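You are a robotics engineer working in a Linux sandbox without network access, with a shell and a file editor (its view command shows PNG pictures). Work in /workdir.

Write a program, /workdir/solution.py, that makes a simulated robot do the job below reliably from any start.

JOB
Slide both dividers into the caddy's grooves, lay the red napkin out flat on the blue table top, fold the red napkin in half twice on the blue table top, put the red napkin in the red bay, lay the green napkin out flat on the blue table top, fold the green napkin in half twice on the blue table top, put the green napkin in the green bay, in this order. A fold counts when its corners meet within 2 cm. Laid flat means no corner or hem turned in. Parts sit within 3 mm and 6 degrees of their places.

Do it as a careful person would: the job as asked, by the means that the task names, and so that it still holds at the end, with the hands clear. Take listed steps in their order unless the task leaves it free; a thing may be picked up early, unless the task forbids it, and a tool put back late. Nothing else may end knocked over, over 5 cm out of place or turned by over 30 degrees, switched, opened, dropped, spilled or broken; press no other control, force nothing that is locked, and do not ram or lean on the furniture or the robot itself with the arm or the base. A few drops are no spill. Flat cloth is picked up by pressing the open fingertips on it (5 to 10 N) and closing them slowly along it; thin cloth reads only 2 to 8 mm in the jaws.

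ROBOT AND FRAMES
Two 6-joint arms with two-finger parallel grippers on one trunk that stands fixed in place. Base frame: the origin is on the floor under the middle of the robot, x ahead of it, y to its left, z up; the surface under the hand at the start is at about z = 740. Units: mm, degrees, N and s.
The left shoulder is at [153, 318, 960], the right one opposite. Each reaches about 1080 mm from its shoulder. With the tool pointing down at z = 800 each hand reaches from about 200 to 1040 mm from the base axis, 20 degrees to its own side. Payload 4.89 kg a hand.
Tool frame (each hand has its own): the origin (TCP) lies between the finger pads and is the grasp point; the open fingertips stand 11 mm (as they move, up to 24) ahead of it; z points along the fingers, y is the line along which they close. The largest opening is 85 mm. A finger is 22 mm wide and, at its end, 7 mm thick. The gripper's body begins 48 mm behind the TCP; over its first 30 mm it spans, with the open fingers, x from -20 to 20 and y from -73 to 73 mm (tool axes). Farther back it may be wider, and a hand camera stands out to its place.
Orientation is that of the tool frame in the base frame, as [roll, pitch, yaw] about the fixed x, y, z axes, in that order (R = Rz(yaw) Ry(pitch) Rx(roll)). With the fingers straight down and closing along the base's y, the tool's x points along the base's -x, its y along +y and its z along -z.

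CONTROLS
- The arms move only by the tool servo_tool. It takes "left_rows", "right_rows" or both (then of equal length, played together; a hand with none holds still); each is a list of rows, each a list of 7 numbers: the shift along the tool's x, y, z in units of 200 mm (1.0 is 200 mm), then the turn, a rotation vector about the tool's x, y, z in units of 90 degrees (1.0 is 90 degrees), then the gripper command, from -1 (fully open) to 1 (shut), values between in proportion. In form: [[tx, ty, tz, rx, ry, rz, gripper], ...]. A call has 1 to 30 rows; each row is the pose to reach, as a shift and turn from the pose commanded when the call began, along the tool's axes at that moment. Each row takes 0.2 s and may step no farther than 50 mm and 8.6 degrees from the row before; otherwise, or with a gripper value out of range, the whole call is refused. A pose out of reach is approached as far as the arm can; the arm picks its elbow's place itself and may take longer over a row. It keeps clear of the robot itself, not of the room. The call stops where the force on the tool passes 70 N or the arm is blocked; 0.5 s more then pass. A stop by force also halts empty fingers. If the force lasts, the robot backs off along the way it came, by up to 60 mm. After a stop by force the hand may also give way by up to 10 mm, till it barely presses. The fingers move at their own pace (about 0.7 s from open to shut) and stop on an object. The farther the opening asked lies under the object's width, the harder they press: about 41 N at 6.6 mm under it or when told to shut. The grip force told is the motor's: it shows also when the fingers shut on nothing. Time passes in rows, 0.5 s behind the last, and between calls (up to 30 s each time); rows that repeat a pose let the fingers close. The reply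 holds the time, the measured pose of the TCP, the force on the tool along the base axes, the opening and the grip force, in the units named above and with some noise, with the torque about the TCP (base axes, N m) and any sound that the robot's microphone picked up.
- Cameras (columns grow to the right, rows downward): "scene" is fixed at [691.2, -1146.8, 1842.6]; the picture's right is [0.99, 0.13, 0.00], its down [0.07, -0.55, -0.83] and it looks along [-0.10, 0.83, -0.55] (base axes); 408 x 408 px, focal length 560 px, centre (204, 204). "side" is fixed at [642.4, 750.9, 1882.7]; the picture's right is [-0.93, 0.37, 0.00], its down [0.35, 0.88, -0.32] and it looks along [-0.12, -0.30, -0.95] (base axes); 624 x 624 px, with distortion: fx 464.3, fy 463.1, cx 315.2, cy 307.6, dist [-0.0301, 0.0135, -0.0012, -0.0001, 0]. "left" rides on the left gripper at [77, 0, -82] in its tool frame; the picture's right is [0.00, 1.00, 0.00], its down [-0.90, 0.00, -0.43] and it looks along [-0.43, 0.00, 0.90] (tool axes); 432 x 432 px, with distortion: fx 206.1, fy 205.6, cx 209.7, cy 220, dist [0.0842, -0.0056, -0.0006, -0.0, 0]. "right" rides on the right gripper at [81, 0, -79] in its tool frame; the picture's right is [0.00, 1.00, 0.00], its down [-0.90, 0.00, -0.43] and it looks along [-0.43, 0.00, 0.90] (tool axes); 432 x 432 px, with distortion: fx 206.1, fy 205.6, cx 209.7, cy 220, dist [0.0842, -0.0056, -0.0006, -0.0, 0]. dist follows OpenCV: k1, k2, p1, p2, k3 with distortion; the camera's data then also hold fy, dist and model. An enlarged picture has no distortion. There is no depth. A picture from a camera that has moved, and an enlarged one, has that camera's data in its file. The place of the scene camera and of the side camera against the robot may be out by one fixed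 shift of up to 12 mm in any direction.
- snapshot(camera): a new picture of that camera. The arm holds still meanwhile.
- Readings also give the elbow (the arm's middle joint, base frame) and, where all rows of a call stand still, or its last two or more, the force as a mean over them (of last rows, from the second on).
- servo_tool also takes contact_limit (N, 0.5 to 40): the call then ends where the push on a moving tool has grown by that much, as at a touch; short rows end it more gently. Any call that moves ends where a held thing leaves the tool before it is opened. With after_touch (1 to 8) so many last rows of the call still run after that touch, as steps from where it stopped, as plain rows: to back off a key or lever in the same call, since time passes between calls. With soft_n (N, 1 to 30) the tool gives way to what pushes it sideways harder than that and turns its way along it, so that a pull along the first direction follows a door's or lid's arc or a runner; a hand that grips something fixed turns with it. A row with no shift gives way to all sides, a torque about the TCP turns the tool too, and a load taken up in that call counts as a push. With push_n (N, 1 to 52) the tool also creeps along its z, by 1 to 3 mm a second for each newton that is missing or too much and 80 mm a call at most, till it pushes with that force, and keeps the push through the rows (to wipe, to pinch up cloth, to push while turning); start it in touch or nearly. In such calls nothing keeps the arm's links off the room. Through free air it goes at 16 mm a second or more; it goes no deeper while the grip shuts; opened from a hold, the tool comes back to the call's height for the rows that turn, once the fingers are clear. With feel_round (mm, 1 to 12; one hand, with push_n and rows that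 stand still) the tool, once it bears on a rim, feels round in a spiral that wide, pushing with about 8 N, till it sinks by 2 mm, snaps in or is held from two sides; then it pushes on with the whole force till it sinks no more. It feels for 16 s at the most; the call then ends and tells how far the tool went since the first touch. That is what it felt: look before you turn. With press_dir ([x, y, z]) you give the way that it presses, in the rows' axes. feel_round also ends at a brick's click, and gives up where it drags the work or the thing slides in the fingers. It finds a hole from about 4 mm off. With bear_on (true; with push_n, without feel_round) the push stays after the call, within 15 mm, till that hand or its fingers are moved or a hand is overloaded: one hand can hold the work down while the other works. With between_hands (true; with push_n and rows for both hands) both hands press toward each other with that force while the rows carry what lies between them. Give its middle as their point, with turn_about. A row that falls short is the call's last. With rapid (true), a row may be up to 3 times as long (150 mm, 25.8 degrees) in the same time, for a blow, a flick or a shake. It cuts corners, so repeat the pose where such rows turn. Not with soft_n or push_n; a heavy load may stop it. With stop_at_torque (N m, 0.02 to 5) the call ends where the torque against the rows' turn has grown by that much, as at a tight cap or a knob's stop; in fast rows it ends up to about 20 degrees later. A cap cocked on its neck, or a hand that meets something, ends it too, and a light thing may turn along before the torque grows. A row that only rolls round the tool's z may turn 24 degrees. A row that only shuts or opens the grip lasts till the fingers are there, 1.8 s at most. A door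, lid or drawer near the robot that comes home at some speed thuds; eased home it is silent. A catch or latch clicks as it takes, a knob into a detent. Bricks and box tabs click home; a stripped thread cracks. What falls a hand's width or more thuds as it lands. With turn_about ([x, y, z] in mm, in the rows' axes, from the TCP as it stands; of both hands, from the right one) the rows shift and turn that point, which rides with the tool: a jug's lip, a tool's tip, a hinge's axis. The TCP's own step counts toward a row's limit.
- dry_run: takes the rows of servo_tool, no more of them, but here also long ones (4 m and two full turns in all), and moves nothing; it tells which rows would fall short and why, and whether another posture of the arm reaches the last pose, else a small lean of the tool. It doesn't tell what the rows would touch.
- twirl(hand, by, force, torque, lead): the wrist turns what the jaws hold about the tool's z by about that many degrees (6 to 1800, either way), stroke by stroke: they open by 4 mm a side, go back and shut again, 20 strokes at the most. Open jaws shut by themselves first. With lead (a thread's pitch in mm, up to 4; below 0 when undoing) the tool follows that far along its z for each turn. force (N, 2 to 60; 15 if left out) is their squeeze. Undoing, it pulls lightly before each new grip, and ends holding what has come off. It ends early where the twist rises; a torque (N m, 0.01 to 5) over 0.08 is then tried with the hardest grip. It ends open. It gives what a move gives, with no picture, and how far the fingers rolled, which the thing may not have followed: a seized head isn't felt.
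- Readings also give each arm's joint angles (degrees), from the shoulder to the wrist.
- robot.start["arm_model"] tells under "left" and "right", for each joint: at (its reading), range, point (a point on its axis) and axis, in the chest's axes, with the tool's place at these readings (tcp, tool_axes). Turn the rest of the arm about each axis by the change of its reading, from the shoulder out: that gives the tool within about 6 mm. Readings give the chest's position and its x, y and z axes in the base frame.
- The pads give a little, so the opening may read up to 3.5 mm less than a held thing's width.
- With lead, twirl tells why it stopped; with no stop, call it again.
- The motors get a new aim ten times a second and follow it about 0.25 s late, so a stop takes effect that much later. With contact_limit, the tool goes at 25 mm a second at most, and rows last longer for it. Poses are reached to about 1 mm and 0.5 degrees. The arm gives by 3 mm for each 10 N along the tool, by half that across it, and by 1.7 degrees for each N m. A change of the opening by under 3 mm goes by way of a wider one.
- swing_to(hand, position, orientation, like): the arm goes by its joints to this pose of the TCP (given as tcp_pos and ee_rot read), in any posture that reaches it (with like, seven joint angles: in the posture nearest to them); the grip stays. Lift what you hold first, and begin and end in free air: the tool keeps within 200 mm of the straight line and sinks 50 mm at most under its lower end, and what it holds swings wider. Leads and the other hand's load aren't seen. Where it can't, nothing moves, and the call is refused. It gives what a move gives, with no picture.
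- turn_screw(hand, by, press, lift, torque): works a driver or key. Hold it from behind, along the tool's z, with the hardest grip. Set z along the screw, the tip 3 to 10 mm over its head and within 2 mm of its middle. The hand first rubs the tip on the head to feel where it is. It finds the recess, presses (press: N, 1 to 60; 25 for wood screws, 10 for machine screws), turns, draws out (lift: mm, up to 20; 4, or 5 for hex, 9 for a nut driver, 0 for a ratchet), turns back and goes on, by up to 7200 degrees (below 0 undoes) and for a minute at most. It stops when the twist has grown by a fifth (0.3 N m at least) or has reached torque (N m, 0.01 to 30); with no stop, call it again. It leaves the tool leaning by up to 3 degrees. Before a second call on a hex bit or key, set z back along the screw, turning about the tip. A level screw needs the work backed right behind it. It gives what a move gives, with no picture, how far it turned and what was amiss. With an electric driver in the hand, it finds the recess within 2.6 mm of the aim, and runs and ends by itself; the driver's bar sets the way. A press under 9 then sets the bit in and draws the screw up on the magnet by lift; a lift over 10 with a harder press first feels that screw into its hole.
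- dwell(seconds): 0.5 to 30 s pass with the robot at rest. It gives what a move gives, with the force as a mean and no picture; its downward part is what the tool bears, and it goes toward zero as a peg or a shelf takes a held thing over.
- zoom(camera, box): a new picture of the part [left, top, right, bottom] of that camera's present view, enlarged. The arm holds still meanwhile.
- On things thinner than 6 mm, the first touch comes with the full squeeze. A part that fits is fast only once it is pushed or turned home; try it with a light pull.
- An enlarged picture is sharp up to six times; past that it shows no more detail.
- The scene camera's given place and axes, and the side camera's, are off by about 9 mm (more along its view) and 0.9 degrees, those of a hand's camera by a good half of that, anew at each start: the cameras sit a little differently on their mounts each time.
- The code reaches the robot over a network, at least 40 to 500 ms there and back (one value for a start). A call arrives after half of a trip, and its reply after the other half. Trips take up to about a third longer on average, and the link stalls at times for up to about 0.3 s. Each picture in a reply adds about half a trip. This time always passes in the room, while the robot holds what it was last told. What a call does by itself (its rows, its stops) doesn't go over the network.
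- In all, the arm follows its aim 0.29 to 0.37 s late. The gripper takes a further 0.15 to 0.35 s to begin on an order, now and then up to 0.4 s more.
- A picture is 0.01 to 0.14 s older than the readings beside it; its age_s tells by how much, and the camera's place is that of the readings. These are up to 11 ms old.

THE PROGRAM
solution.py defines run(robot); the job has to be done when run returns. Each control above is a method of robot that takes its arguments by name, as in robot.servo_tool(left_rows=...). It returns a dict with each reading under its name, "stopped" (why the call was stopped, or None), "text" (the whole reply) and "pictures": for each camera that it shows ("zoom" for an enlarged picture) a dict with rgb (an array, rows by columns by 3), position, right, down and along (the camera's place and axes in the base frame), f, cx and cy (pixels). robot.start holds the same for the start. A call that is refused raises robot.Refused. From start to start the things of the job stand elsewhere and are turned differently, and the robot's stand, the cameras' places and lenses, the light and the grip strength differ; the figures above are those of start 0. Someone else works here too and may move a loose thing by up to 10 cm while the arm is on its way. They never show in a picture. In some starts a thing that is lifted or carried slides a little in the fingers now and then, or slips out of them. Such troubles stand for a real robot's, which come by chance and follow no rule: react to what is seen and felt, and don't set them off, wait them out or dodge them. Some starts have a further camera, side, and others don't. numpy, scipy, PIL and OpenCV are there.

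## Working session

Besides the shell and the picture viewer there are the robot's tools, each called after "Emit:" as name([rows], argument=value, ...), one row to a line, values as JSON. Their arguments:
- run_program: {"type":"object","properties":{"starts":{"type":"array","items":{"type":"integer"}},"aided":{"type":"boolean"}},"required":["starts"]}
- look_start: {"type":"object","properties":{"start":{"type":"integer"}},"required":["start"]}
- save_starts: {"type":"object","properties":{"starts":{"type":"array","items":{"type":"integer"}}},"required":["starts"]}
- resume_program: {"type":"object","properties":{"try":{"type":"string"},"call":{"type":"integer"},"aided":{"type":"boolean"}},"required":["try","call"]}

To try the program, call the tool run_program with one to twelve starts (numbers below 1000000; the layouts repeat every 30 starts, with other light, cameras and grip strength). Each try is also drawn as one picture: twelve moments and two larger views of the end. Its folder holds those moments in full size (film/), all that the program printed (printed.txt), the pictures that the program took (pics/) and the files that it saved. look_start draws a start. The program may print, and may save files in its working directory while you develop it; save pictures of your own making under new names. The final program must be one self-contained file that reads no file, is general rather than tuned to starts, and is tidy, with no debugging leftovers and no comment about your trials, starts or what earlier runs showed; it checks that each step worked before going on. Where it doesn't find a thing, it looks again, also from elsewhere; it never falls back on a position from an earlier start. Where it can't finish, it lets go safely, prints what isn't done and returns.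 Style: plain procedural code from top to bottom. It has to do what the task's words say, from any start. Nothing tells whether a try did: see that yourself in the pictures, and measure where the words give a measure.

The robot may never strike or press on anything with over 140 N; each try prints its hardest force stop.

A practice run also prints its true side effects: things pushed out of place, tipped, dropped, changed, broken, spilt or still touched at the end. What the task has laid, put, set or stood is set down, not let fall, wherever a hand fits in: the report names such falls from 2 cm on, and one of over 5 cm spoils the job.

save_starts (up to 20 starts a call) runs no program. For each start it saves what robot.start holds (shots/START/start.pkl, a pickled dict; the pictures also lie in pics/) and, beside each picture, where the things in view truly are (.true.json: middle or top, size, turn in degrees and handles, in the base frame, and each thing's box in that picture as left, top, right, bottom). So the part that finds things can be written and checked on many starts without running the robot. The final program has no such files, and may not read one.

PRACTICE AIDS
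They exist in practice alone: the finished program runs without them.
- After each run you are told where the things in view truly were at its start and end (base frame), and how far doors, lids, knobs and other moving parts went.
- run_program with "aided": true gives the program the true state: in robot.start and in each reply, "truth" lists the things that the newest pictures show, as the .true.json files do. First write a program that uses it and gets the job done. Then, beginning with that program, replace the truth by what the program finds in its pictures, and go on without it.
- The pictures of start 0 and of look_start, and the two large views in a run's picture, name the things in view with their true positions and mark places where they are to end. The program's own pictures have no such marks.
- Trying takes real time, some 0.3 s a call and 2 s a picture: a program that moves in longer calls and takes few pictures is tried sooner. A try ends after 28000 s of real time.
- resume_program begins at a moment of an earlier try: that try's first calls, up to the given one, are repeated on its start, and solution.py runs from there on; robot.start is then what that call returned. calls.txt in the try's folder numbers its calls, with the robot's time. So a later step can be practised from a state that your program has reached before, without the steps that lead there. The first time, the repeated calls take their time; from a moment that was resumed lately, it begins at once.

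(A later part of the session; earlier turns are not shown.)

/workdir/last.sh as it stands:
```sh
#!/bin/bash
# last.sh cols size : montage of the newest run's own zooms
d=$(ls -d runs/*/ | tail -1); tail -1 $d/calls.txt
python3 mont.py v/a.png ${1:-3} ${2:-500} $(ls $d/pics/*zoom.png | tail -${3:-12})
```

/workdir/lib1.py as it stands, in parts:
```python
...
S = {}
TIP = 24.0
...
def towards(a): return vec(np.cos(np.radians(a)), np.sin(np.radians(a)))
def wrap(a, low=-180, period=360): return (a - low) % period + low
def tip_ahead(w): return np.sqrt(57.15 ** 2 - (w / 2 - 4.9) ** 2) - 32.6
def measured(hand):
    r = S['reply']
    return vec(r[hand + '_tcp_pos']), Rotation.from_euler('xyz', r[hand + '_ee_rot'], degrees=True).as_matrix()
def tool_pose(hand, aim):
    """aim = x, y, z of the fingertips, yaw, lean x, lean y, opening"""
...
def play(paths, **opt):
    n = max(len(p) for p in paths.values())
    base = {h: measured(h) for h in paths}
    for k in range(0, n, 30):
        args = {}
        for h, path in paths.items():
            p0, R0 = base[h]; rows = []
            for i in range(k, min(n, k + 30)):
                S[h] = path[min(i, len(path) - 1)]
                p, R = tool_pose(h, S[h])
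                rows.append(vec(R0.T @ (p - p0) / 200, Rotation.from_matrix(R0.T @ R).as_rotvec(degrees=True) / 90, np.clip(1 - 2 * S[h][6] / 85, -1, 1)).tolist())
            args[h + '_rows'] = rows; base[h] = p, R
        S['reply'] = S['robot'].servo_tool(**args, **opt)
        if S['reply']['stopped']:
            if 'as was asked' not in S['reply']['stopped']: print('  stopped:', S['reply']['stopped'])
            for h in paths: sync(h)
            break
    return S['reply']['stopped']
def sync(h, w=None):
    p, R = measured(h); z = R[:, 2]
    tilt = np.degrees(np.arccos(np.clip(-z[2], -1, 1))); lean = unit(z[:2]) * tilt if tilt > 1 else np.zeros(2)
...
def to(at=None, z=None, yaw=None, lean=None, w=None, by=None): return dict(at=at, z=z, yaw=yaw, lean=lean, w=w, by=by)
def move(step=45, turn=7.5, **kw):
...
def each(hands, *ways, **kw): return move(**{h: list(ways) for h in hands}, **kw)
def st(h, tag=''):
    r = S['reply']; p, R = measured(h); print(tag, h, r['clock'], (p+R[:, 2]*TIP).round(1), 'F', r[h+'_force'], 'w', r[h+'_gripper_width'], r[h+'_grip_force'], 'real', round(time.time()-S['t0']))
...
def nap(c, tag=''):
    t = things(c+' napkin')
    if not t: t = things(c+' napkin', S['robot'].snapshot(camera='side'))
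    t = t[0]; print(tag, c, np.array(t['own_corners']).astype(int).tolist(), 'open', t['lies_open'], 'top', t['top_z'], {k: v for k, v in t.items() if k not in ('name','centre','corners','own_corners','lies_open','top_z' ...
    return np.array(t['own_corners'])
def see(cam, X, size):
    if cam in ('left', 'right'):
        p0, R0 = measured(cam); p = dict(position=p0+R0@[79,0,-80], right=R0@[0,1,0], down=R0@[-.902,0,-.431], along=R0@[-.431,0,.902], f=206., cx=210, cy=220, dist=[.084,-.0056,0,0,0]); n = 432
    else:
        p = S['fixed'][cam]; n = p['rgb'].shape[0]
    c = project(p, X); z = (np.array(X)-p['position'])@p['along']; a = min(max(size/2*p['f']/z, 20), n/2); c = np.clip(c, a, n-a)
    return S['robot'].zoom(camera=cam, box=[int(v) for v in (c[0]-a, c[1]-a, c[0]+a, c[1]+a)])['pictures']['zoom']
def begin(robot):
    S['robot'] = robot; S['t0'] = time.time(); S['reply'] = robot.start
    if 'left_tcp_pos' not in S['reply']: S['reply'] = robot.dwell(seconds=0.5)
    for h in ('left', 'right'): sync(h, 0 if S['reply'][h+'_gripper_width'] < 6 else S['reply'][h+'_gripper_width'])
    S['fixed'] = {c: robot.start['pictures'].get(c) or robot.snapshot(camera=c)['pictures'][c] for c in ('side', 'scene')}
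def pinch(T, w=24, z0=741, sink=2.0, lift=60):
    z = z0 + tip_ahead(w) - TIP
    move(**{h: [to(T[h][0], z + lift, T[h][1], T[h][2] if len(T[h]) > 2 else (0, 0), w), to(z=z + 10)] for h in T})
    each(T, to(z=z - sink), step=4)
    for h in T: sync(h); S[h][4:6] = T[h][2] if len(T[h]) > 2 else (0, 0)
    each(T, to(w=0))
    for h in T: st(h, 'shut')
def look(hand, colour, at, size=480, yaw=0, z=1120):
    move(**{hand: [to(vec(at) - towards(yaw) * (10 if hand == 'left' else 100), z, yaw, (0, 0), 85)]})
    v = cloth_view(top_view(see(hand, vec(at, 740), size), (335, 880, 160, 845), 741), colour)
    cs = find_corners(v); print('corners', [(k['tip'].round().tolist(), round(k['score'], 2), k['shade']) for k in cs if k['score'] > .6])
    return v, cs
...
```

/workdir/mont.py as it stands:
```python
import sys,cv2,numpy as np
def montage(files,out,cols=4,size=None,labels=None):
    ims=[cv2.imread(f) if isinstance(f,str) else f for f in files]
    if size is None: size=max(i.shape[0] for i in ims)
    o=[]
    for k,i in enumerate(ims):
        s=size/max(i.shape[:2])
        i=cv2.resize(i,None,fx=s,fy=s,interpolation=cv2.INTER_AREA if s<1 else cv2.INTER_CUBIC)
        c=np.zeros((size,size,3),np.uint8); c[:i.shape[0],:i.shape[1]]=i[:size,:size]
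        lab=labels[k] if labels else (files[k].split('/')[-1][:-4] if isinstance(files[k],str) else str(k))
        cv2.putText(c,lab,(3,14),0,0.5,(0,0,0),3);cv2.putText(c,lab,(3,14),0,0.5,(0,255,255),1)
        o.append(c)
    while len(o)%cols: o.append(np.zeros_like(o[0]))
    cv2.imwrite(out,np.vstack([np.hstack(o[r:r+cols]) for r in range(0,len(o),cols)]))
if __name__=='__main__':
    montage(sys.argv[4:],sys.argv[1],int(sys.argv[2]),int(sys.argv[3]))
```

```bash
cd /workdir; ./last.sh 3 400 9
```

```text
61 90.9 s servo_tool
```

View /workdir/v/a.png

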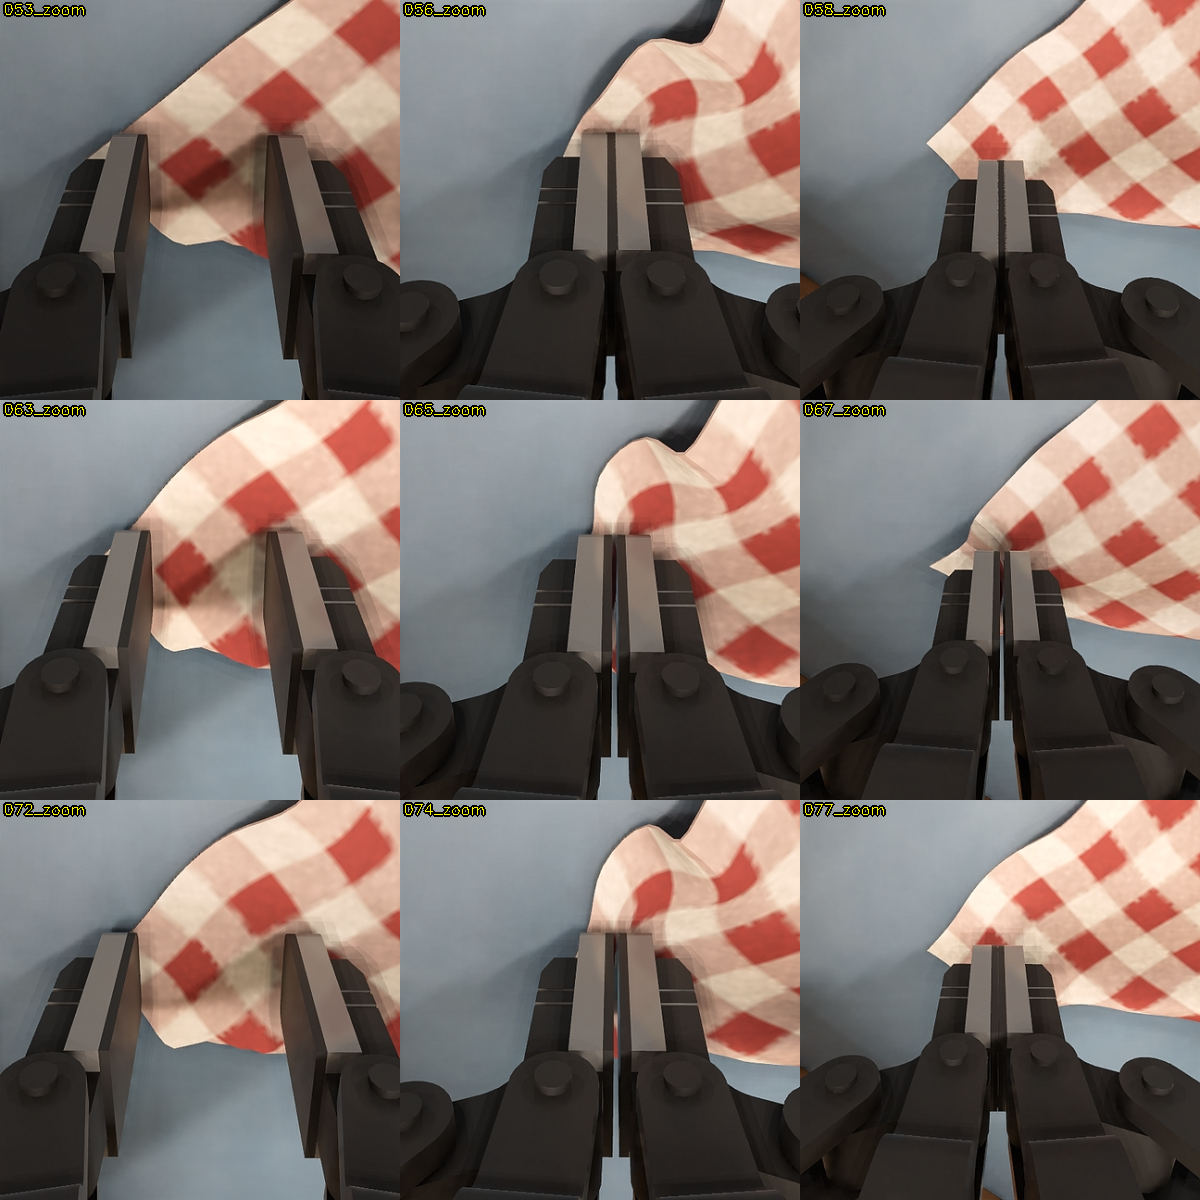

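```bash
cd /workdir; python3 - <<'E'
s=open('lib1.py').read()
s=s.replace("base = {h: measured(h) for h in paths}","base = {h: tool_pose(h, S[h]) for h in paths}")
s=s.replace("""    return S['reply']['stopped']
def sync""","""    for h in paths:
        e = np.linalg.norm(measured(h)[0] - tool_pose(h, S[h])[0])
        if e > 6: print('  off', h, e); sync(h)
    return S['reply']['stopped']
def sync""")
a=s.index("def pinch("); b=s.index("def look(")
s=s[:a]+'''def pinch(T, w=36, z0=741, sink=3.0, lift=60, tries=3, least=1.0):
    T = dict(T)
    for attempt in range(tries):
        z = z0 + tip_ahead(w) - TIP
        move(**{h: [to(T[h][0], z + lift, T[h][1], T[h][2] if len(T[h]) > 2 else (0, 0), w), to(z=z + 8)] for h in T})
        each(T, to(z=z - sink), step=4)
        for h in T: st(h, 'down')
        each(T, *[to(w=v, z=z0 + tip_ahead(v) - TIP - sink) for v in np.linspace(w, 0, int(w / 6) + 1)[1:]])
        for h in T: st(h, 'shut')
        weak = [h for h in T if S['reply'][h + '_grip_force'] < 20]
        if weak:
            each(weak, to(w=6), to(w=0))
            for h in weak: st(h, 'again')
        T = {h: T[h] for h in T if S['reply'][h + '_gripper_width'] < least}
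        if not T: return True
        each(T, to(w=w), to(by=(0, 0, 20))); w += 6; lift = 20
'''+s[b:]
open('lib1.py','w').write(s)
E
cat > e.py <<'E'
def run(robot):
    begin(robot); col = 'red'
    c = nap(col); b = 46
    pinch({'right': (c[0][:2] + 34 * towards(b), wrap(b - 90))})
    move(left=[to(by=(-25, -25, 100)), to((660, 490), 1010, 0), to((660, 500))], right=[to(z=840), to((660, 200), 1010, 0)], step=35); st('left'); st('right'); nap(col)
    see('scene', (660, 350, 900), 450)
    move(left=[to((655, 500), 960), to((460, 500), 780), to((400, 500), 744)], right=[to((655, 200), 960), to((460, 200), 780), to((400, 200), 744)], step=30); st('left'); st('right')
    move(left=[to(w=30), to(by=(0, 0, 60))])
    v, cs = look('left', col, (520, 400), 400); nap(col)
E
cat lib1.py per0.py e.py > solution.py
```

```text
(no output)
```

Emit:
resume_program(try="runs/012_start0", call=35, aided=true)

```text
start 0: the program ran to its end; ended at 94 s after 15 calls; force stops 0; side effects: napkin red is still touched; picture: runs/014_start0/film.png
truly, at the start (base frame, mm): divider middle [576.0, 360.0, 766.0], turned -58.0 degrees; divider middle [692.0, 323.0, 766.0], turned -92.0 degrees; red napkin middle [475.0, 701.0, 759.0], its own corners [[462.0, 781.0, 741.0], [390.0, 681.0, 764.0], [434.0, 593.0, 741.0], [567.0, 773.0, 741.0]], 31% lying open; blue table top top [608.0, 380.0, 740.0], turned -90.0 degrees; red bay top [463.0, 45.0, 746.0], turned -90.0 degrees; green napkin middle [695.0, 690.0, 757.0], its own corners [[692.0, 796.0, 759.0], [682.0, 703.0, 741.0], [690.0, 562.0, 741.0], [730.0, 737.0, 741.0]], 25% lying open; green bay top [715.0, 45.0, 746.0], turned -90.0 degrees; table caddy middle [589.0, 45.0, 762.0], turned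 -90.0 degrees
truly, at the end (base frame, mm): divider middle [567.0, 45.0, 772.0], turned -90.0 degrees; divider middle [612.0, 46.0, 772.0], turned -90.0 degrees; red napkin middle [459.0, 360.0, 744.0], its own corners [[404.0, 196.0, 741.0], [618.0, 344.0, 744.0], [414.0, 560.0, 741.0], [499.0, 366.0, 741.0]], 54% lying open; blue table top top [608.0, 380.0, 740.0], turned -90.0 degrees; red bay top [463.0, 45.0, 746.0], turned -90.0 degrees; green napkin middle [695.0, 690.0, 757.0], its own corners [[692.0, 796.0, 759.0], [682.0, 703.0, 741.0], [690.0, 562.0, 741.0], [730.0, 737.0, 741.0]], 25% lying open; green bay top [715.0, 45.0, 746.0], turned -90.0 degrees; table caddy middle [589.0, 45.0, 762.0], turned -90.0 degrees
 red [[503, 227, 745], [560, 312, 752], [735, 512, 750], [534, 397, 741]] open 0.39 top 774.0 
down right 71.0 [527.9 250.4 740.2] F [-0.8, -0.1, 6.3] w 36.3 0.3 real 21
shut right 74.1 [528.  250.6 741.6] F [-0.4, 0.9, 4.5] w 0.0 28.2 real 37
down right 78.8 [528.2 250.6 739.4] F [-0.2, -1.6, 5.9] w 41.7 0.2 real 58
shut right 82.6 [529.  250.9 741.8] F [0.2, 0.9, 5.0] w 1.5 40.9 real 72
 left 85.7 [ 658.5  501.  1010.4] F [-0.4, -1.3, -0.3] w 1.6 41.1 real 86
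 right 85.7 [ 660.6  198.7 1009.9] F [0.3, 0.5, 0.2] w 1.5 40.9 real 86
 red [[662, 198, 1006], [689, 355, 811], [652, 524, 956], [636, 395, 854]] open 0.19 top 1027.0 
 left 89.3 [399.1 500.1 744.4] F [-0.2, -0.6, -0.7] w 1.6 40.5 real 101
 right 89.3 [401.7 198.  744.3] F [-0.7, 0.6, -0.1] w 1.5 40.5 real 101
corners [([621.0, 345.0], np.float64(0.92), 1), ([417.0, 557.0], np.float64(0.86), 2)]
 red [[404, 196, 741], [618, 344, 744], [414, 560, 741], [499, 366, 741]] open 0.54 top 768.0
```

```bash
cd /workdir; ./last.sh 2 500 2
```

```text
50 93.5 s zoom
```

View /workdir/v/a.png

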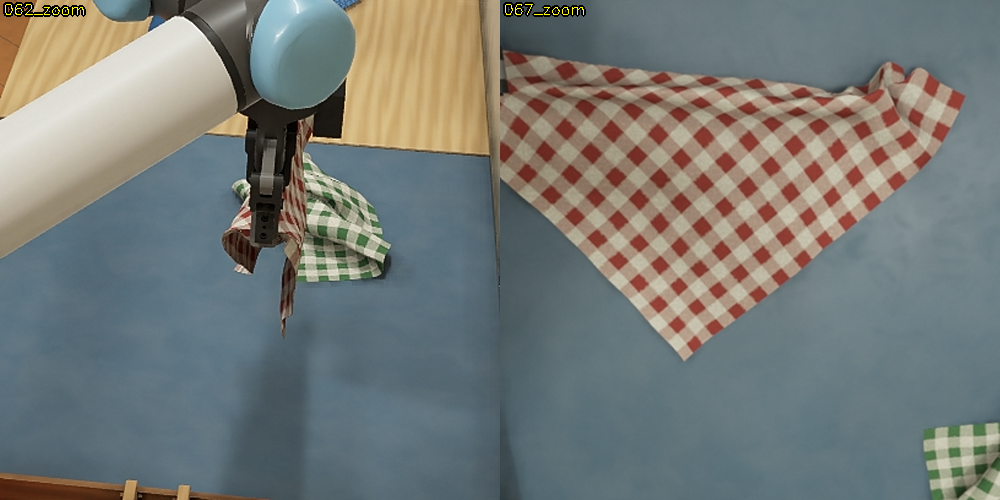

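```bash
cd /workdir && ls && cat lib1.py && cat per0.py && cat e.py
```

```text
dv.py
e.py
kin.py
last.sh
lib0.py
lib1.py
mont.py
per0.py
pics
runs
shots
solution.py
start0
t1.py
tab.py
v
import time
import cv2
import numpy as np
from scipy.spatial.transform import Rotation
S = {}
TIP = 24.0
SHOULDER = {'left': np.array([60., 420, 960]), 'right': np.array([60., -420, 960])}
def vec(*v): return np.hstack(v).astype(float)
def unit(v): return np.asarray(v, float) / np.linalg.norm(v)
def heading(v): return np.degrees(np.arctan2(v[1], v[0]))
def towards(a): return vec(np.cos(np.radians(a)), np.sin(np.radians(a)))
def wrap(a, low=-180, period=360): return (a - low) % period + low
def tip_ahead(w): return np.sqrt(57.15 ** 2 - (w / 2 - 4.9) ** 2) - 32.6
def measured(hand):
    r = S['reply']
    return vec(r[hand + '_tcp_pos']), Rotation.from_euler('xyz', r[hand + '_ee_rot'], degrees=True).as_matrix()
def tool_pose(hand, aim):
    """aim = x, y, z of the fingertips, yaw, lean x, lean y, opening"""
    out = aim[:2] - SHOULDER[hand][:2]
    tilts = np.radians(np.arange(0, 35, 0.25))
    ahead = np.sqrt(out @ out - 127 ** 2) - 266 * np.sin(tilts) - 100 * np.cos(tilts)
    high = aim[2] + 266 * np.cos(tilts) - 100 * np.sin(tilts) - SHOULDER[hand][2]
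    need = np.degrees(tilts[np.argmax(np.r_[np.hypot(ahead, high)[:-1], 0] < 820)])
    lean = aim[4:6] + (unit(out) * max(0, need - aim[4:6] @ unit(out)) if need else 0)
    R = (Rotation.from_rotvec([lean[1] * -1, lean[0], 0], degrees=True).inv() * Rotation.from_euler('z', aim[3], degrees=True)).as_matrix() @ np.diag([-1., 1, -1])
    return aim[:3] - R[:, 2] * TIP, R
def play(paths, **opt):
    n = max(len(p) for p in paths.values())
    base = {h: tool_pose(h, S[h]) for h in paths}
    for k in range(0, n, 30):
        args = {}
        for h, path in paths.items():
            p0, R0 = base[h]; rows = []
            for i in range(k, min(n, k + 30)):
                S[h] = path[min(i, len(path) - 1)]
                p, R = tool_pose(h, S[h])
                rows.append(vec(R0.T @ (p - p0) / 200, Rotation.from_matrix(R0.T @ R).as_rotvec(degrees=True) / 90, np.clip(1 - 2 * S[h][6] / 85, -1, 1)).tolist())
            args[h + '_rows'] = rows; base[h] = p, R
        S['reply'] = S['robot'].servo_tool(**args, **opt)
        if S['reply']['stopped']:
            if 'as was asked' not in S['reply']['stopped']: print('  stopped:', S['reply']['stopped'])
            for h in paths: sync(h)
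            break
    for h in paths:
        e = np.linalg.norm(measured(h)[0] - tool_pose(h, S[h])[0])
        if e > 6: print('  off', h, e); sync(h)
    return S['reply']['stopped']
def sync(h, w=None):
    p, R = measured(h); z = R[:, 2]
    tilt = np.degrees(np.arccos(np.clip(-z[2], -1, 1))); lean = unit(z[:2]) * tilt if tilt > 1 else np.zeros(2)
    flat = Rotation.from_rotvec([-lean[1], lean[0], 0], degrees=True).as_matrix() @ R
    j = S['reply'][h + '_joint angles']; near = j[6] - j[0] if h == 'left' else j[0] - j[6]
    S[h] = vec(p + z * TIP, wrap(heading(flat[:, 1]) - 90, near - 180), lean, S[h][6] if w is None else w)
def to(at=None, z=None, yaw=None, lean=None, w=None, by=None): return dict(at=at, z=z, yaw=yaw, lean=lean, w=w, by=by)
def move(step=45, turn=7.5, **kw):
    ways = {h: kw.pop(h) for h in ('left', 'right') if h in kw}
    now = {h: S[h] for h in ways}; paths = {h: [] for h in ways}
    for i in range(max(map(len, ways.values()))):
        goal = {h: now[h].copy() for h in ways}; n = 1
        for h, g in goal.items():
            if i < len(ways[h]):
                t = ways[h][i]
                for key, part in (('at', slice(0, 2)), ('z', 2), ('yaw', 3), ('lean', slice(4, 6)), ('w', 6)):
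                    if t[key] is not None: g[part] = t[key]
                if t['by'] is not None: g[:3] += t['by']
            n = max(n, np.linalg.norm(g[:3] - now[h][:3]) / step, np.linalg.norm(g[3:6] - now[h][3:6]) / turn)
        n = int(np.ceil(n - 1e-6))
        while True:
            part = {h: [now[h] + (goal[h] - now[h]) * k / n for k in range(n + 1)] for h in ways}
            poses = [[tool_pose(h, a) for a in part[h]] for h in ways]
            if all(np.linalg.norm(a[0] - b[0]) < 47 and Rotation.from_matrix(a[1].T @ b[1]).magnitude() < np.radians(7.8) for p in poses for a, b in zip(p, p[1:])): break
            n += 1
        for h in ways: paths[h] += part[h][1:]
        now = goal
    return play(paths, **kw)
def each(hands, *ways, **kw): return move(**{h: list(ways) for h in hands}, **kw)
def st(h, tag=''):
    r = S['reply']; p, R = measured(h); print(tag, h, r['clock'], (p+R[:, 2]*TIP).round(1), 'F', r[h+'_force'], 'w', r[h+'_gripper_width'], r[h+'_grip_force'], 'real', round(time.time()-S['t0']))
def things(name, r=None): return [t for t in (r or S['reply']).get('truth', []) if t['name'] == name]
def nap(c, tag=''):
    t = things(c+' napkin')
    if not t: t = things(c+' napkin', S['robot'].snapshot(camera='side'))
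    t = t[0]; print(tag, c, np.array(t['own_corners']).astype(int).tolist(), 'open', t['lies_open'], 'top', t['top_z'], {k: v for k, v in t.items() if k not in ('name','centre','corners','own_corners','lies_open','top_z','box')} or '')
    return np.array(t['own_corners'])
def see(cam, X, size):
    if cam in ('left', 'right'):
        p0, R0 = measured(cam); p = dict(position=p0+R0@[79,0,-80], right=R0@[0,1,0], down=R0@[-.902,0,-.431], along=R0@[-.431,0,.902], f=206., cx=210, cy=220, dist=[.084,-.0056,0,0,0]); n = 432
    else:
        p = S['fixed'][cam]; n = p['rgb'].shape[0]
    c = project(p, X); z = (np.array(X)-p['position'])@p['along']; a = min(max(size/2*p['f']/z, 20), n/2); c = np.clip(c, a, n-a)
    return S['robot'].zoom(camera=cam, box=[int(v) for v in (c[0]-a, c[1]-a, c[0]+a, c[1]+a)])['pictures']['zoom']
def begin(robot):
    S['robot'] = robot; S['t0'] = time.time(); S['reply'] = robot.start
    if 'left_tcp_pos' not in S['reply']: S['reply'] = robot.dwell(seconds=0.5)
    for h in ('left', 'right'): sync(h, 0 if S['reply'][h+'_gripper_width'] < 6 else S['reply'][h+'_gripper_width'])
    S['fixed'] = {c: robot.start['pictures'].get(c) or robot.snapshot(camera=c)['pictures'][c] for c in ('side', 'scene')}
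def pinch(T, w=36, z0=741, sink=3.0, lift=60, tries=3, least=1.0):
    T = dict(T)
    for attempt in range(tries):
        z = z0 + tip_ahead(w) - TIP
        move(**{h: [to(T[h][0], z + lift, T[h][1], T[h][2] if len(T[h]) > 2 else (0, 0), w), to(z=z + 8)] for h in T})
        each(T, to(z=z - sink), step=4)
        for h in T: st(h, 'down')
        each(T, *[to(w=v, z=z0 + tip_ahead(v) - TIP - sink) for v in np.linspace(w, 0, int(w / 6) + 1)[1:]])
        for h in T: st(h, 'shut')
        weak = [h for h in T if S['reply'][h + '_grip_force'] < 20]
        if weak:
            each(weak, to(w=6), to(w=0))
            for h in weak: st(h, 'again')
        T = {h: T[h] for h in T if S['reply'][h + '_gripper_width'] < least}
        if not T: return True
        each(T, to(w=w), to(by=(0, 0, 20))); w += 6; lift = 20
def look(hand, colour, at, size=480, yaw=0, z=1120):
    move(**{hand: [to(vec(at) - towards(yaw) * (10 if hand == 'left' else 100), z, yaw, (0, 0), 85)]})
    v = cloth_view(top_view(see(hand, vec(at, 740), size), (335, 880, 160, 845), 741), colour)
    cs = find_corners(v); print('corners', [(k['tip'].round().tolist(), round(k['score'], 2), k['shade']) for k in cs if k['score'] > .6])
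    return v, cs
def snap(cs, colour, ids):
    c = nap(colour)[:, :2]
    k = min(cs, key=lambda k: min(np.linalg.norm(k['tip'] - c[i]) for i in ids) - 10*k['score'])
    i = min(ids, key=lambda i: np.linalg.norm(k['tip'] - c[i])); print('snap', i, (k['tip']-c[i]).round(1))
    k['tip'] = c[i]; k['b'] = heading(k['hems'][0] + k['hems'][1]); return k
from scipy import ndimage
CHECK = 11.5
def project(pic, points):
    d = np.asarray(points, float) - pic['position']
    depth = np.maximum(d @ pic['along'], 1e-3)
    x, y = d @ pic['right'] / depth, d @ pic['down'] / depth
    if 'dist' in pic:
        k1, k2, p1, p2, k3 = pic['dist']
        r = np.minimum(x * x + y * y, 4)
        s = 1 + k1 * r + k2 * r * r + k3 * r ** 3
        x, y = x * s + 2 * p1 * x * y + p2 * (r + 2 * x * x), y * s + p1 * (r + 2 * y * y) + 2 * p2 * x * y
    return np.stack([pic['f'] * x + pic['cx'], pic.get('fy', pic['f']) * y + pic['cy']], -1)
def top_view(pic, box, z, step=1.0):
    xs, ys = np.arange(box[0], box[1], step), np.arange(box[2], box[3], step)
    X, Y = np.meshgrid(xs, ys, indexing='ij')
    uv = project(pic, np.stack([X, Y, np.full(X.shape, z)], -1)).astype(np.float32)
    n = pic['rgb'].shape[0]
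    seen = ((uv >= 0) & (uv <= n - 1)).all(-1)
    rgb = cv2.remap(np.ascontiguousarray(pic['rgb']), uv[..., 0], uv[..., 1], cv2.INTER_LINEAR, borderMode=cv2.BORDER_REPLICATE).astype(np.float32) + 2
    return dict(rgb=rgb, seen=seen, origin=np.array([xs[0], ys[0]]), step=step)
def sample(view, layer, points):
    ij = (np.asarray(points) - view['origin']) / view['step']
    return ndimage.map_coordinates(layer, [ij[..., 0], ij[..., 1]], order=1, mode='nearest')
def cloth_view(view, colour):
    log = np.log(cv2.GaussianBlur(view['rgb'], (0, 0), 0.7 / view['step']))
    u, v, light = log[..., 2] - log[..., 0], log[..., 2] - log[..., 1], log.max(-1)
    usable = view['seen'] & (light > np.percentile(light[view['seen']], 80) - 0.9)
    table = usable & (u > np.percentile(u[usable], 85) - 0.1)
    du, dv = np.median(u[table]) - u, np.median(v[table]) - v
    mask = usable & (np.maximum(du, 1.5 * dv) > 0.15)
    mask = ndimage.binary_opening(ndimage.binary_fill_holes(ndimage.binary_closing(mask, iterations=1)), iterations=1)
    tint = (du - dv - 0.14) * (1 if colour == 'red' else -1)
    labels, n = ndimage.label(mask)
    best = 1 + np.argmax(ndimage.sum((tint > 0.25) * 1. - (tint < -0.25), labels, range(1, n + 1)))
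    mask = labels == best
    lo, hi = np.percentile(tint[mask], [12, 90])
    view['ink'] = np.sqrt(np.clip((tint - lo) / (hi - lo), 0, 1))
    view['mask'] = mask
    c = max(cv2.findContours(mask.astype(np.uint8), cv2.RETR_EXTERNAL, cv2.CHAIN_APPROX_NONE)[0], key=len)[:, 0, ::-1] * view['step'] + view['origin']
    c = ndimage.gaussian_filter1d(c, 1.0 / view['step'], axis=0, mode='wrap')
    s = np.r_[0, np.cumsum(np.linalg.norm(np.diff(c, axis=0), axis=1))]
    view['outline'] = np.stack([np.interp(np.arange(0, s[-1]), s, c[:, k]) for k in (0, 1)], 1)
    return view
def cross(a, b): return a[..., 0] * b[..., 1] - a[..., 1] * b[..., 0]
def fit_line(points):
    mid = points.mean(0); d = np.linalg.svd(points - mid, full_matrices=False)[2][0]
    return mid, d * np.sign(d @ (points[-1] - points[0]))
def find_corners(view):
    c = view['outline']; n = len(c)
    a, b = np.roll(c, 12, 0) - c, np.roll(c, -12, 0) - c
    turn = np.degrees(np.arctan2(cross(b, a) * np.sign(cross(c, np.roll(c, -1, 0)).sum()), (a * b).sum(1))) % 360
    found = []
    g = (np.arange(12) + 0.5) / 4
    U, V = np.meshgrid(g, g, indexing='ij')
    for i in np.flatnonzero((turn == ndimage.minimum_filter1d(turn, 15, mode='wrap')) & (turn < 130)):
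        best = None
        for reach in (16, 30):
            (p, e1), (q, e2) = (fit_line(c[(i + s * np.arange(3, reach)) % n]) for s in (1, -1))
            if abs(cross(e1, e2)) < 0.75: continue
            tip_ = p + e1 * cross(q - p, e2) / cross(e1, e2)
            if np.linalg.norm(tip_ - c[i]) > 6: continue
            for s1 in (9, 10.2, 11.5, 12.6):
                for s2 in (9, 10.2, 11.5, 12.6):
                    ink = sample(view, view['ink'], tip_ + U[..., None] * e1 * s1 + V[..., None] * e2 * s2)
                    for k1 in (0, 1):
                        for k2 in (0, 1):
                            score = np.corrcoef(ink.ravel(), ((U.astype(int) + k1) % 2 + (V.astype(int) + k2) % 2).ravel())[0, 1]
                            if best is None or score > best['score']:
                                best = dict(tip=tip_, hems=(e1, e2), shade=k1 + k2, score=score, index=i, size=(s1, s2))
        if best: found.append(best)
    return sorted(found, key=lambda k: -k['score'])
def run(robot):
    begin(robot); col = 'red'
    c = nap(col); b = 46
    pinch({'right': (c[0][:2] + 34 * towards(b), wrap(b - 90))})
    move(left=[to(by=(-25, -25, 100)), to((660, 490), 1010, 0), to((660, 500))], right=[to(z=840), to((660, 200), 1010, 0)], step=35); st('left'); st('right'); nap(col)
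    see('scene', (660, 350, 900), 450)
    move(left=[to((655, 500), 960), to((460, 500), 780), to((400, 500), 744)], right=[to((655, 200), 960), to((460, 200), 780), to((400, 200), 744)], step=30); st('left'); st('right')
    move(left=[to(w=30), to(by=(0, 0, 60))])
    v, cs = look('left', col, (520, 400), 400); nap(col)
```

```bash
cd /workdir && cat dv.py && cat last.sh && cat mont.py && cat kin.py && ls runs runs/014_start0 && cat runs/014_start0/calls.txt | tail -30
```

```text
import json,cv2,numpy as np
def load(f):
    f=f[:-4] if f.endswith('.png') else f
    j=json.load(open(f+'.json')); p={k:(np.array(v,float) if isinstance(v,list) else v) for k,v in j.items()}
    p['rgb']=cv2.imread(f+'.png')[...,::-1].copy(); return p
def proj(p,X):
    d=np.asarray(X,float)-p['position']; z=d@p['along']; x=d@p['right']/z; y=d@p['down']/z
    if 'dist' in p:
        k1,k2,p1,p2,k3=p['dist']; r=x*x+y*y; s=1+k1*r+k2*r*r+k3*r**3
        x,y=x*s+2*p1*x*y+p2*(r+2*x*x),y*s+p1*(r+2*y*y)+2*p2*x*y
    return np.stack([p['f']*x+p['cx'],p.get('fy',p['f'])*y+p['cy']],-1)
def back(p,uv,z):
    uv=np.asarray(uv,float).reshape(-1,1,2)
    K=np.array([[p['f'],0,p['cx']],[0,p.get('fy',p['f']),p['cy']],[0,0,1]])
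    n=cv2.undistortPoints(uv,K,p.get('dist',np.zeros(5)))[:,0]
    d=n[:,:1]*p['right']+n[:,1:]*p['down']+p['along']
    return p['position']+d*((z-p['position'][2])/d[:,2:])
def ortho(p,x0,x1,y0,y1,z,res=1):
    X,Y=np.meshgrid(np.arange(x0,x1,res),np.arange(y0,y1,res),indexing='ij')
    uv=proj(p,np.stack([X,Y,np.full(X.shape,z)],-1)).astype(np.float32)
    return cv2.remap(p['rgb'],uv[...,0],uv[...,1],cv2.INTER_LINEAR)
#!/bin/bash
# last.sh cols size : montage of the newest run's own zooms
d=$(ls -d runs/*/ | tail -1); tail -1 $d/calls.txt
python3 mont.py v/a.png ${1:-3} ${2:-500} $(ls $d/pics/*zoom.png | tail -${3:-12})
import sys,cv2,numpy as np
def montage(files,out,cols=4,size=None,labels=None):
    ims=[cv2.imread(f) if isinstance(f,str) else f for f in files]
    if size is None: size=max(i.shape[0] for i in ims)
    o=[]
    for k,i in enumerate(ims):
        s=size/max(i.shape[:2])
        i=cv2.resize(i,None,fx=s,fy=s,interpolation=cv2.INTER_AREA if s<1 else cv2.INTER_CUBIC)
        c=np.zeros((size,size,3),np.uint8); c[:i.shape[0],:i.shape[1]]=i[:size,:size]
        lab=labels[k] if labels else (files[k].split('/')[-1][:-4] if isinstance(files[k],str) else str(k))
        cv2.putText(c,lab,(3,14),0,0.5,(0,0,0),3);cv2.putText(c,lab,(3,14),0,0.5,(0,255,255),1)
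        o.append(c)
    while len(o)%cols: o.append(np.zeros_like(o[0]))
    cv2.imwrite(out,np.vstack([np.hstack(o[r:r+cols]) for r in range(0,len(o),cols)]))
if __name__=='__main__':
    montage(sys.argv[4:],sys.argv[1],int(sys.argv[2]),int(sys.argv[3]))
import numpy as np, pickle
from scipy.spatial.transform import Rotation as Rot
from scipy.optimize import least_squares
M=pickle.load(open('/workdir/shots/0/start.pkl','rb'))['arm_model']
def fk(h,q):
    m=M[h]; R=np.eye(3); t=np.zeros(3); pts=[]
    for i in range(7):
        p=np.array(m['point'][i]); pts.append(R@p+t+[0,0,960])
        Q=Rot.from_rotvec(np.array(m['axis'][i])*np.radians(q[i]-m['at'][i])).as_matrix()
        t=t+R@(p-Q@p); R=R@Q
    return R@m['tcp']+t+[0,0,960], R@np.array(m['tool_axes']).T, np.array(pts)
def ik(h,p,R,q0=None):
    m=M[h]; idx=[0,1,3,4,5,6]; q=np.array(m['at'] if q0 is None else q0,float)
    lo,hi=np.array(m['range'])[idx].T; lo[-1]=-400; hi[-1]=400
    def f(x):
        q[idx]=x; a,B,_=fk(h,q); return np.r_[a-p,Rot.from_matrix(B.T@R).as_rotvec()*300]
    s=least_squares(f,q[idx].copy(),bounds=(lo,hi)); q[idx]=s.x
    return q.copy(),np.linalg.norm(s.fun),fk(h,q)[2]
runs:
003_start0
004_start0
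005_start0
006_start0
007_start0
008_start0
009_start0
010_start0
011_start0
012_start0
013_start0
014_start0

runs/014_start0:
calls.txt
film
film.png
pics
printed.txt
solution.py
21 36.3 s servo_tool
22 39.8 s servo_tool
23 39.8 s snapshot
24 40.0 s snapshot
25 41.5 s servo_tool
26 41.6 s zoom
27 46.2 s servo_tool
28 47.5 s servo_tool
29 49.2 s servo_tool
30 56.0 s servo_tool
31 57.5 s servo_tool
32 59.1 s dwell
33 63.2 s servo_tool
34 65.9 s servo_tool
35 65.9 s zoom
36 66.0 s snapshot
37 66.2 s snapshot
38 69.7 s servo_tool
39 71.0 s servo_tool
40 74.1 s servo_tool
41 76.2 s servo_tool
42 77.5 s servo_tool
43 78.8 s servo_tool
44 82.6 s servo_tool
45 85.7 s servo_tool
46 85.8 s zoom
47 89.3 s servo_tool
48 91.2 s servo_tool
49 93.5 s servo_tool
50 93.5 s zoom
```

View /workdir/runs/014_start0/film.png

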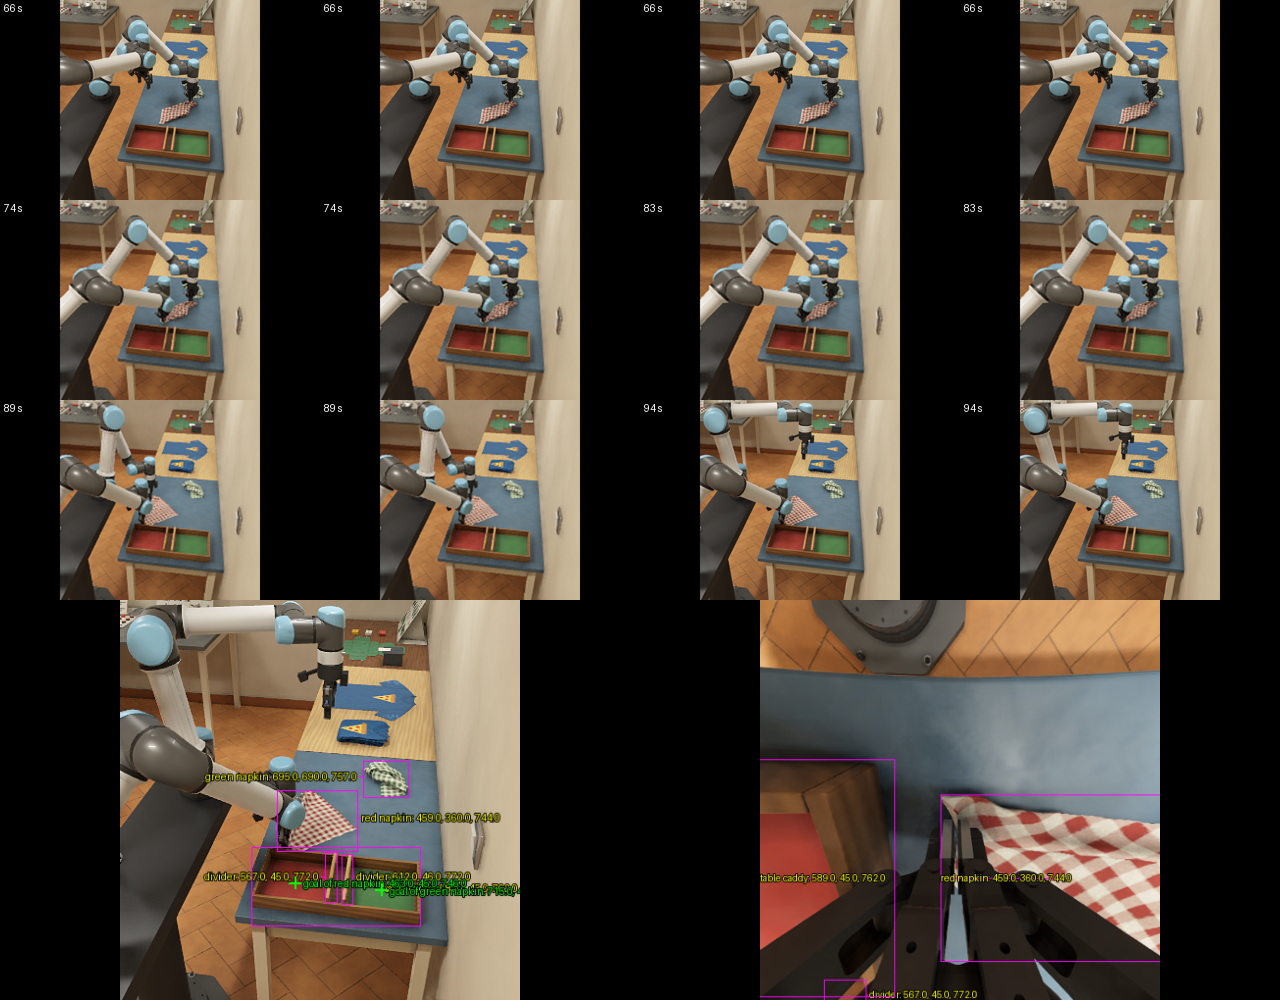

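```bash
cd /workdir && cat runs/014_start0/printed.txt; ls runs/014_start0/pics; cat shots/0/pics/000_side.true.json | head -80
```

```text
 red [[503, 227, 745], [560, 312, 752], [735, 512, 750], [534, 397, 741]] open 0.39 top 774.0 
down right 71.0 [527.9 250.4 740.2] F [-0.8, -0.1, 6.3] w 36.3 0.3 real 21
shut right 74.1 [528.  250.6 741.6] F [-0.4, 0.9, 4.5] w 0.0 28.2 real 37
down right 78.8 [528.2 250.6 739.4] F [-0.2, -1.6, 5.9] w 41.7 0.2 real 58
shut right 82.6 [529.  250.9 741.8] F [0.2, 0.9, 5.0] w 1.5 40.9 real 72
 left 85.7 [ 658.5  501.  1010.4] F [-0.4, -1.3, -0.3] w 1.6 41.1 real 86
 right 85.7 [ 660.6  198.7 1009.9] F [0.3, 0.5, 0.2] w 1.5 40.9 real 86
 red [[662, 198, 1006], [689, 355, 811], [652, 524, 956], [636, 395, 854]] open 0.19 top 1027.0 
 left 89.3 [399.1 500.1 744.4] F [-0.2, -0.6, -0.7] w 1.6 40.5 real 101
 right 89.3 [401.7 198.  744.3] F [-0.7, 0.6, -0.1] w 1.5 40.5 real 101
corners [([621.0, 345.0], np.float64(0.92), 1), ([417.0, 557.0], np.float64(0.86), 2)]
 red [[404, 196, 741], [618, 344, 744], [414, 560, 741], [499, 366, 741]] open 0.54 top 768.0 
049_zoom.json
049_zoom.png
050_side.json
050_side.png
051_scene.json
051_scene.png
062_zoom.json
062_zoom.png
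067_zoom.json
067_zoom.png
{"time_s": 0.0, "things": [{"name": "divider", "centre": [576.0, 360.0, 766.0], "size": [198.0, 10.0, 52.0], "yaw": -58.0, "tilt": 0, "foot_top_z": [740.0, 792.0], "box": [252, 279, 318, 332]}, {"name": "divider", "centre": [692.0, 323.0, 766.0], "size": [198.0, 10.0, 52.0], "yaw": -92.0, "tilt": 0, "foot_top_z": [740.0, 792.0], "box": [222, 270, 251, 347]}, {"name": "red napkin", "centre": [475.0, 701.0, 759.0], "corners": [[434.0, 593.0, 741.0], [565.0, 634.0, 745.0], [567.0, 773.0, 741.0], [393.0, 755.0, 746.0]], "top_z": 801.0, "own_corners": [[462.0, 781.0, 741.0], [390.0, 681.0, 764.0], [434.0, 593.0, 741.0], [567.0, 773.0, 741.0]], "lies_open": 0.31, "box": [328, 372, 418, 464]}, {"name": "blue table top", "top": [608.0, 380.0, 740.0], "size": [944.0, 558.0], "yaw": -90.0}, {"name": "red bay", "top": [463.0, 45.0, 746.0], "size": [196.0, 192.0], "yaw": -90.0}, {"name": "green napkin", "centre": [695.0, 690.0, 757.0], "corners": [[690.0, 562.0, 741.0], [776.0, 582.0, 744.0], [692.0, 796.0, 759.0], [611.0, 734.0, 741.0]], "top_z": 789.0, "own_corners": [[692.0, 796.0, 759.0], [682.0, 703.0, 741.0], [690.0, 562.0, 741.0], [730.0, 737.0, 741.0]], "lies_open": 0.25, "box": [238, 398, 328, 496]}, {"name": "green bay", "top": [715.0, 45.0, 746.0], "size": [196.0, 192.0], "yaw": -90.0}, {"name": "table caddy", "centre": [589.0, 45.0, 762.0], "size": [216.0, 460.0, 45.0], "yaw": -90.0, "tilt": 0, "foot_top_z": [740.0, 785.0], "box": [146, 144, 334, 271]}]}
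```

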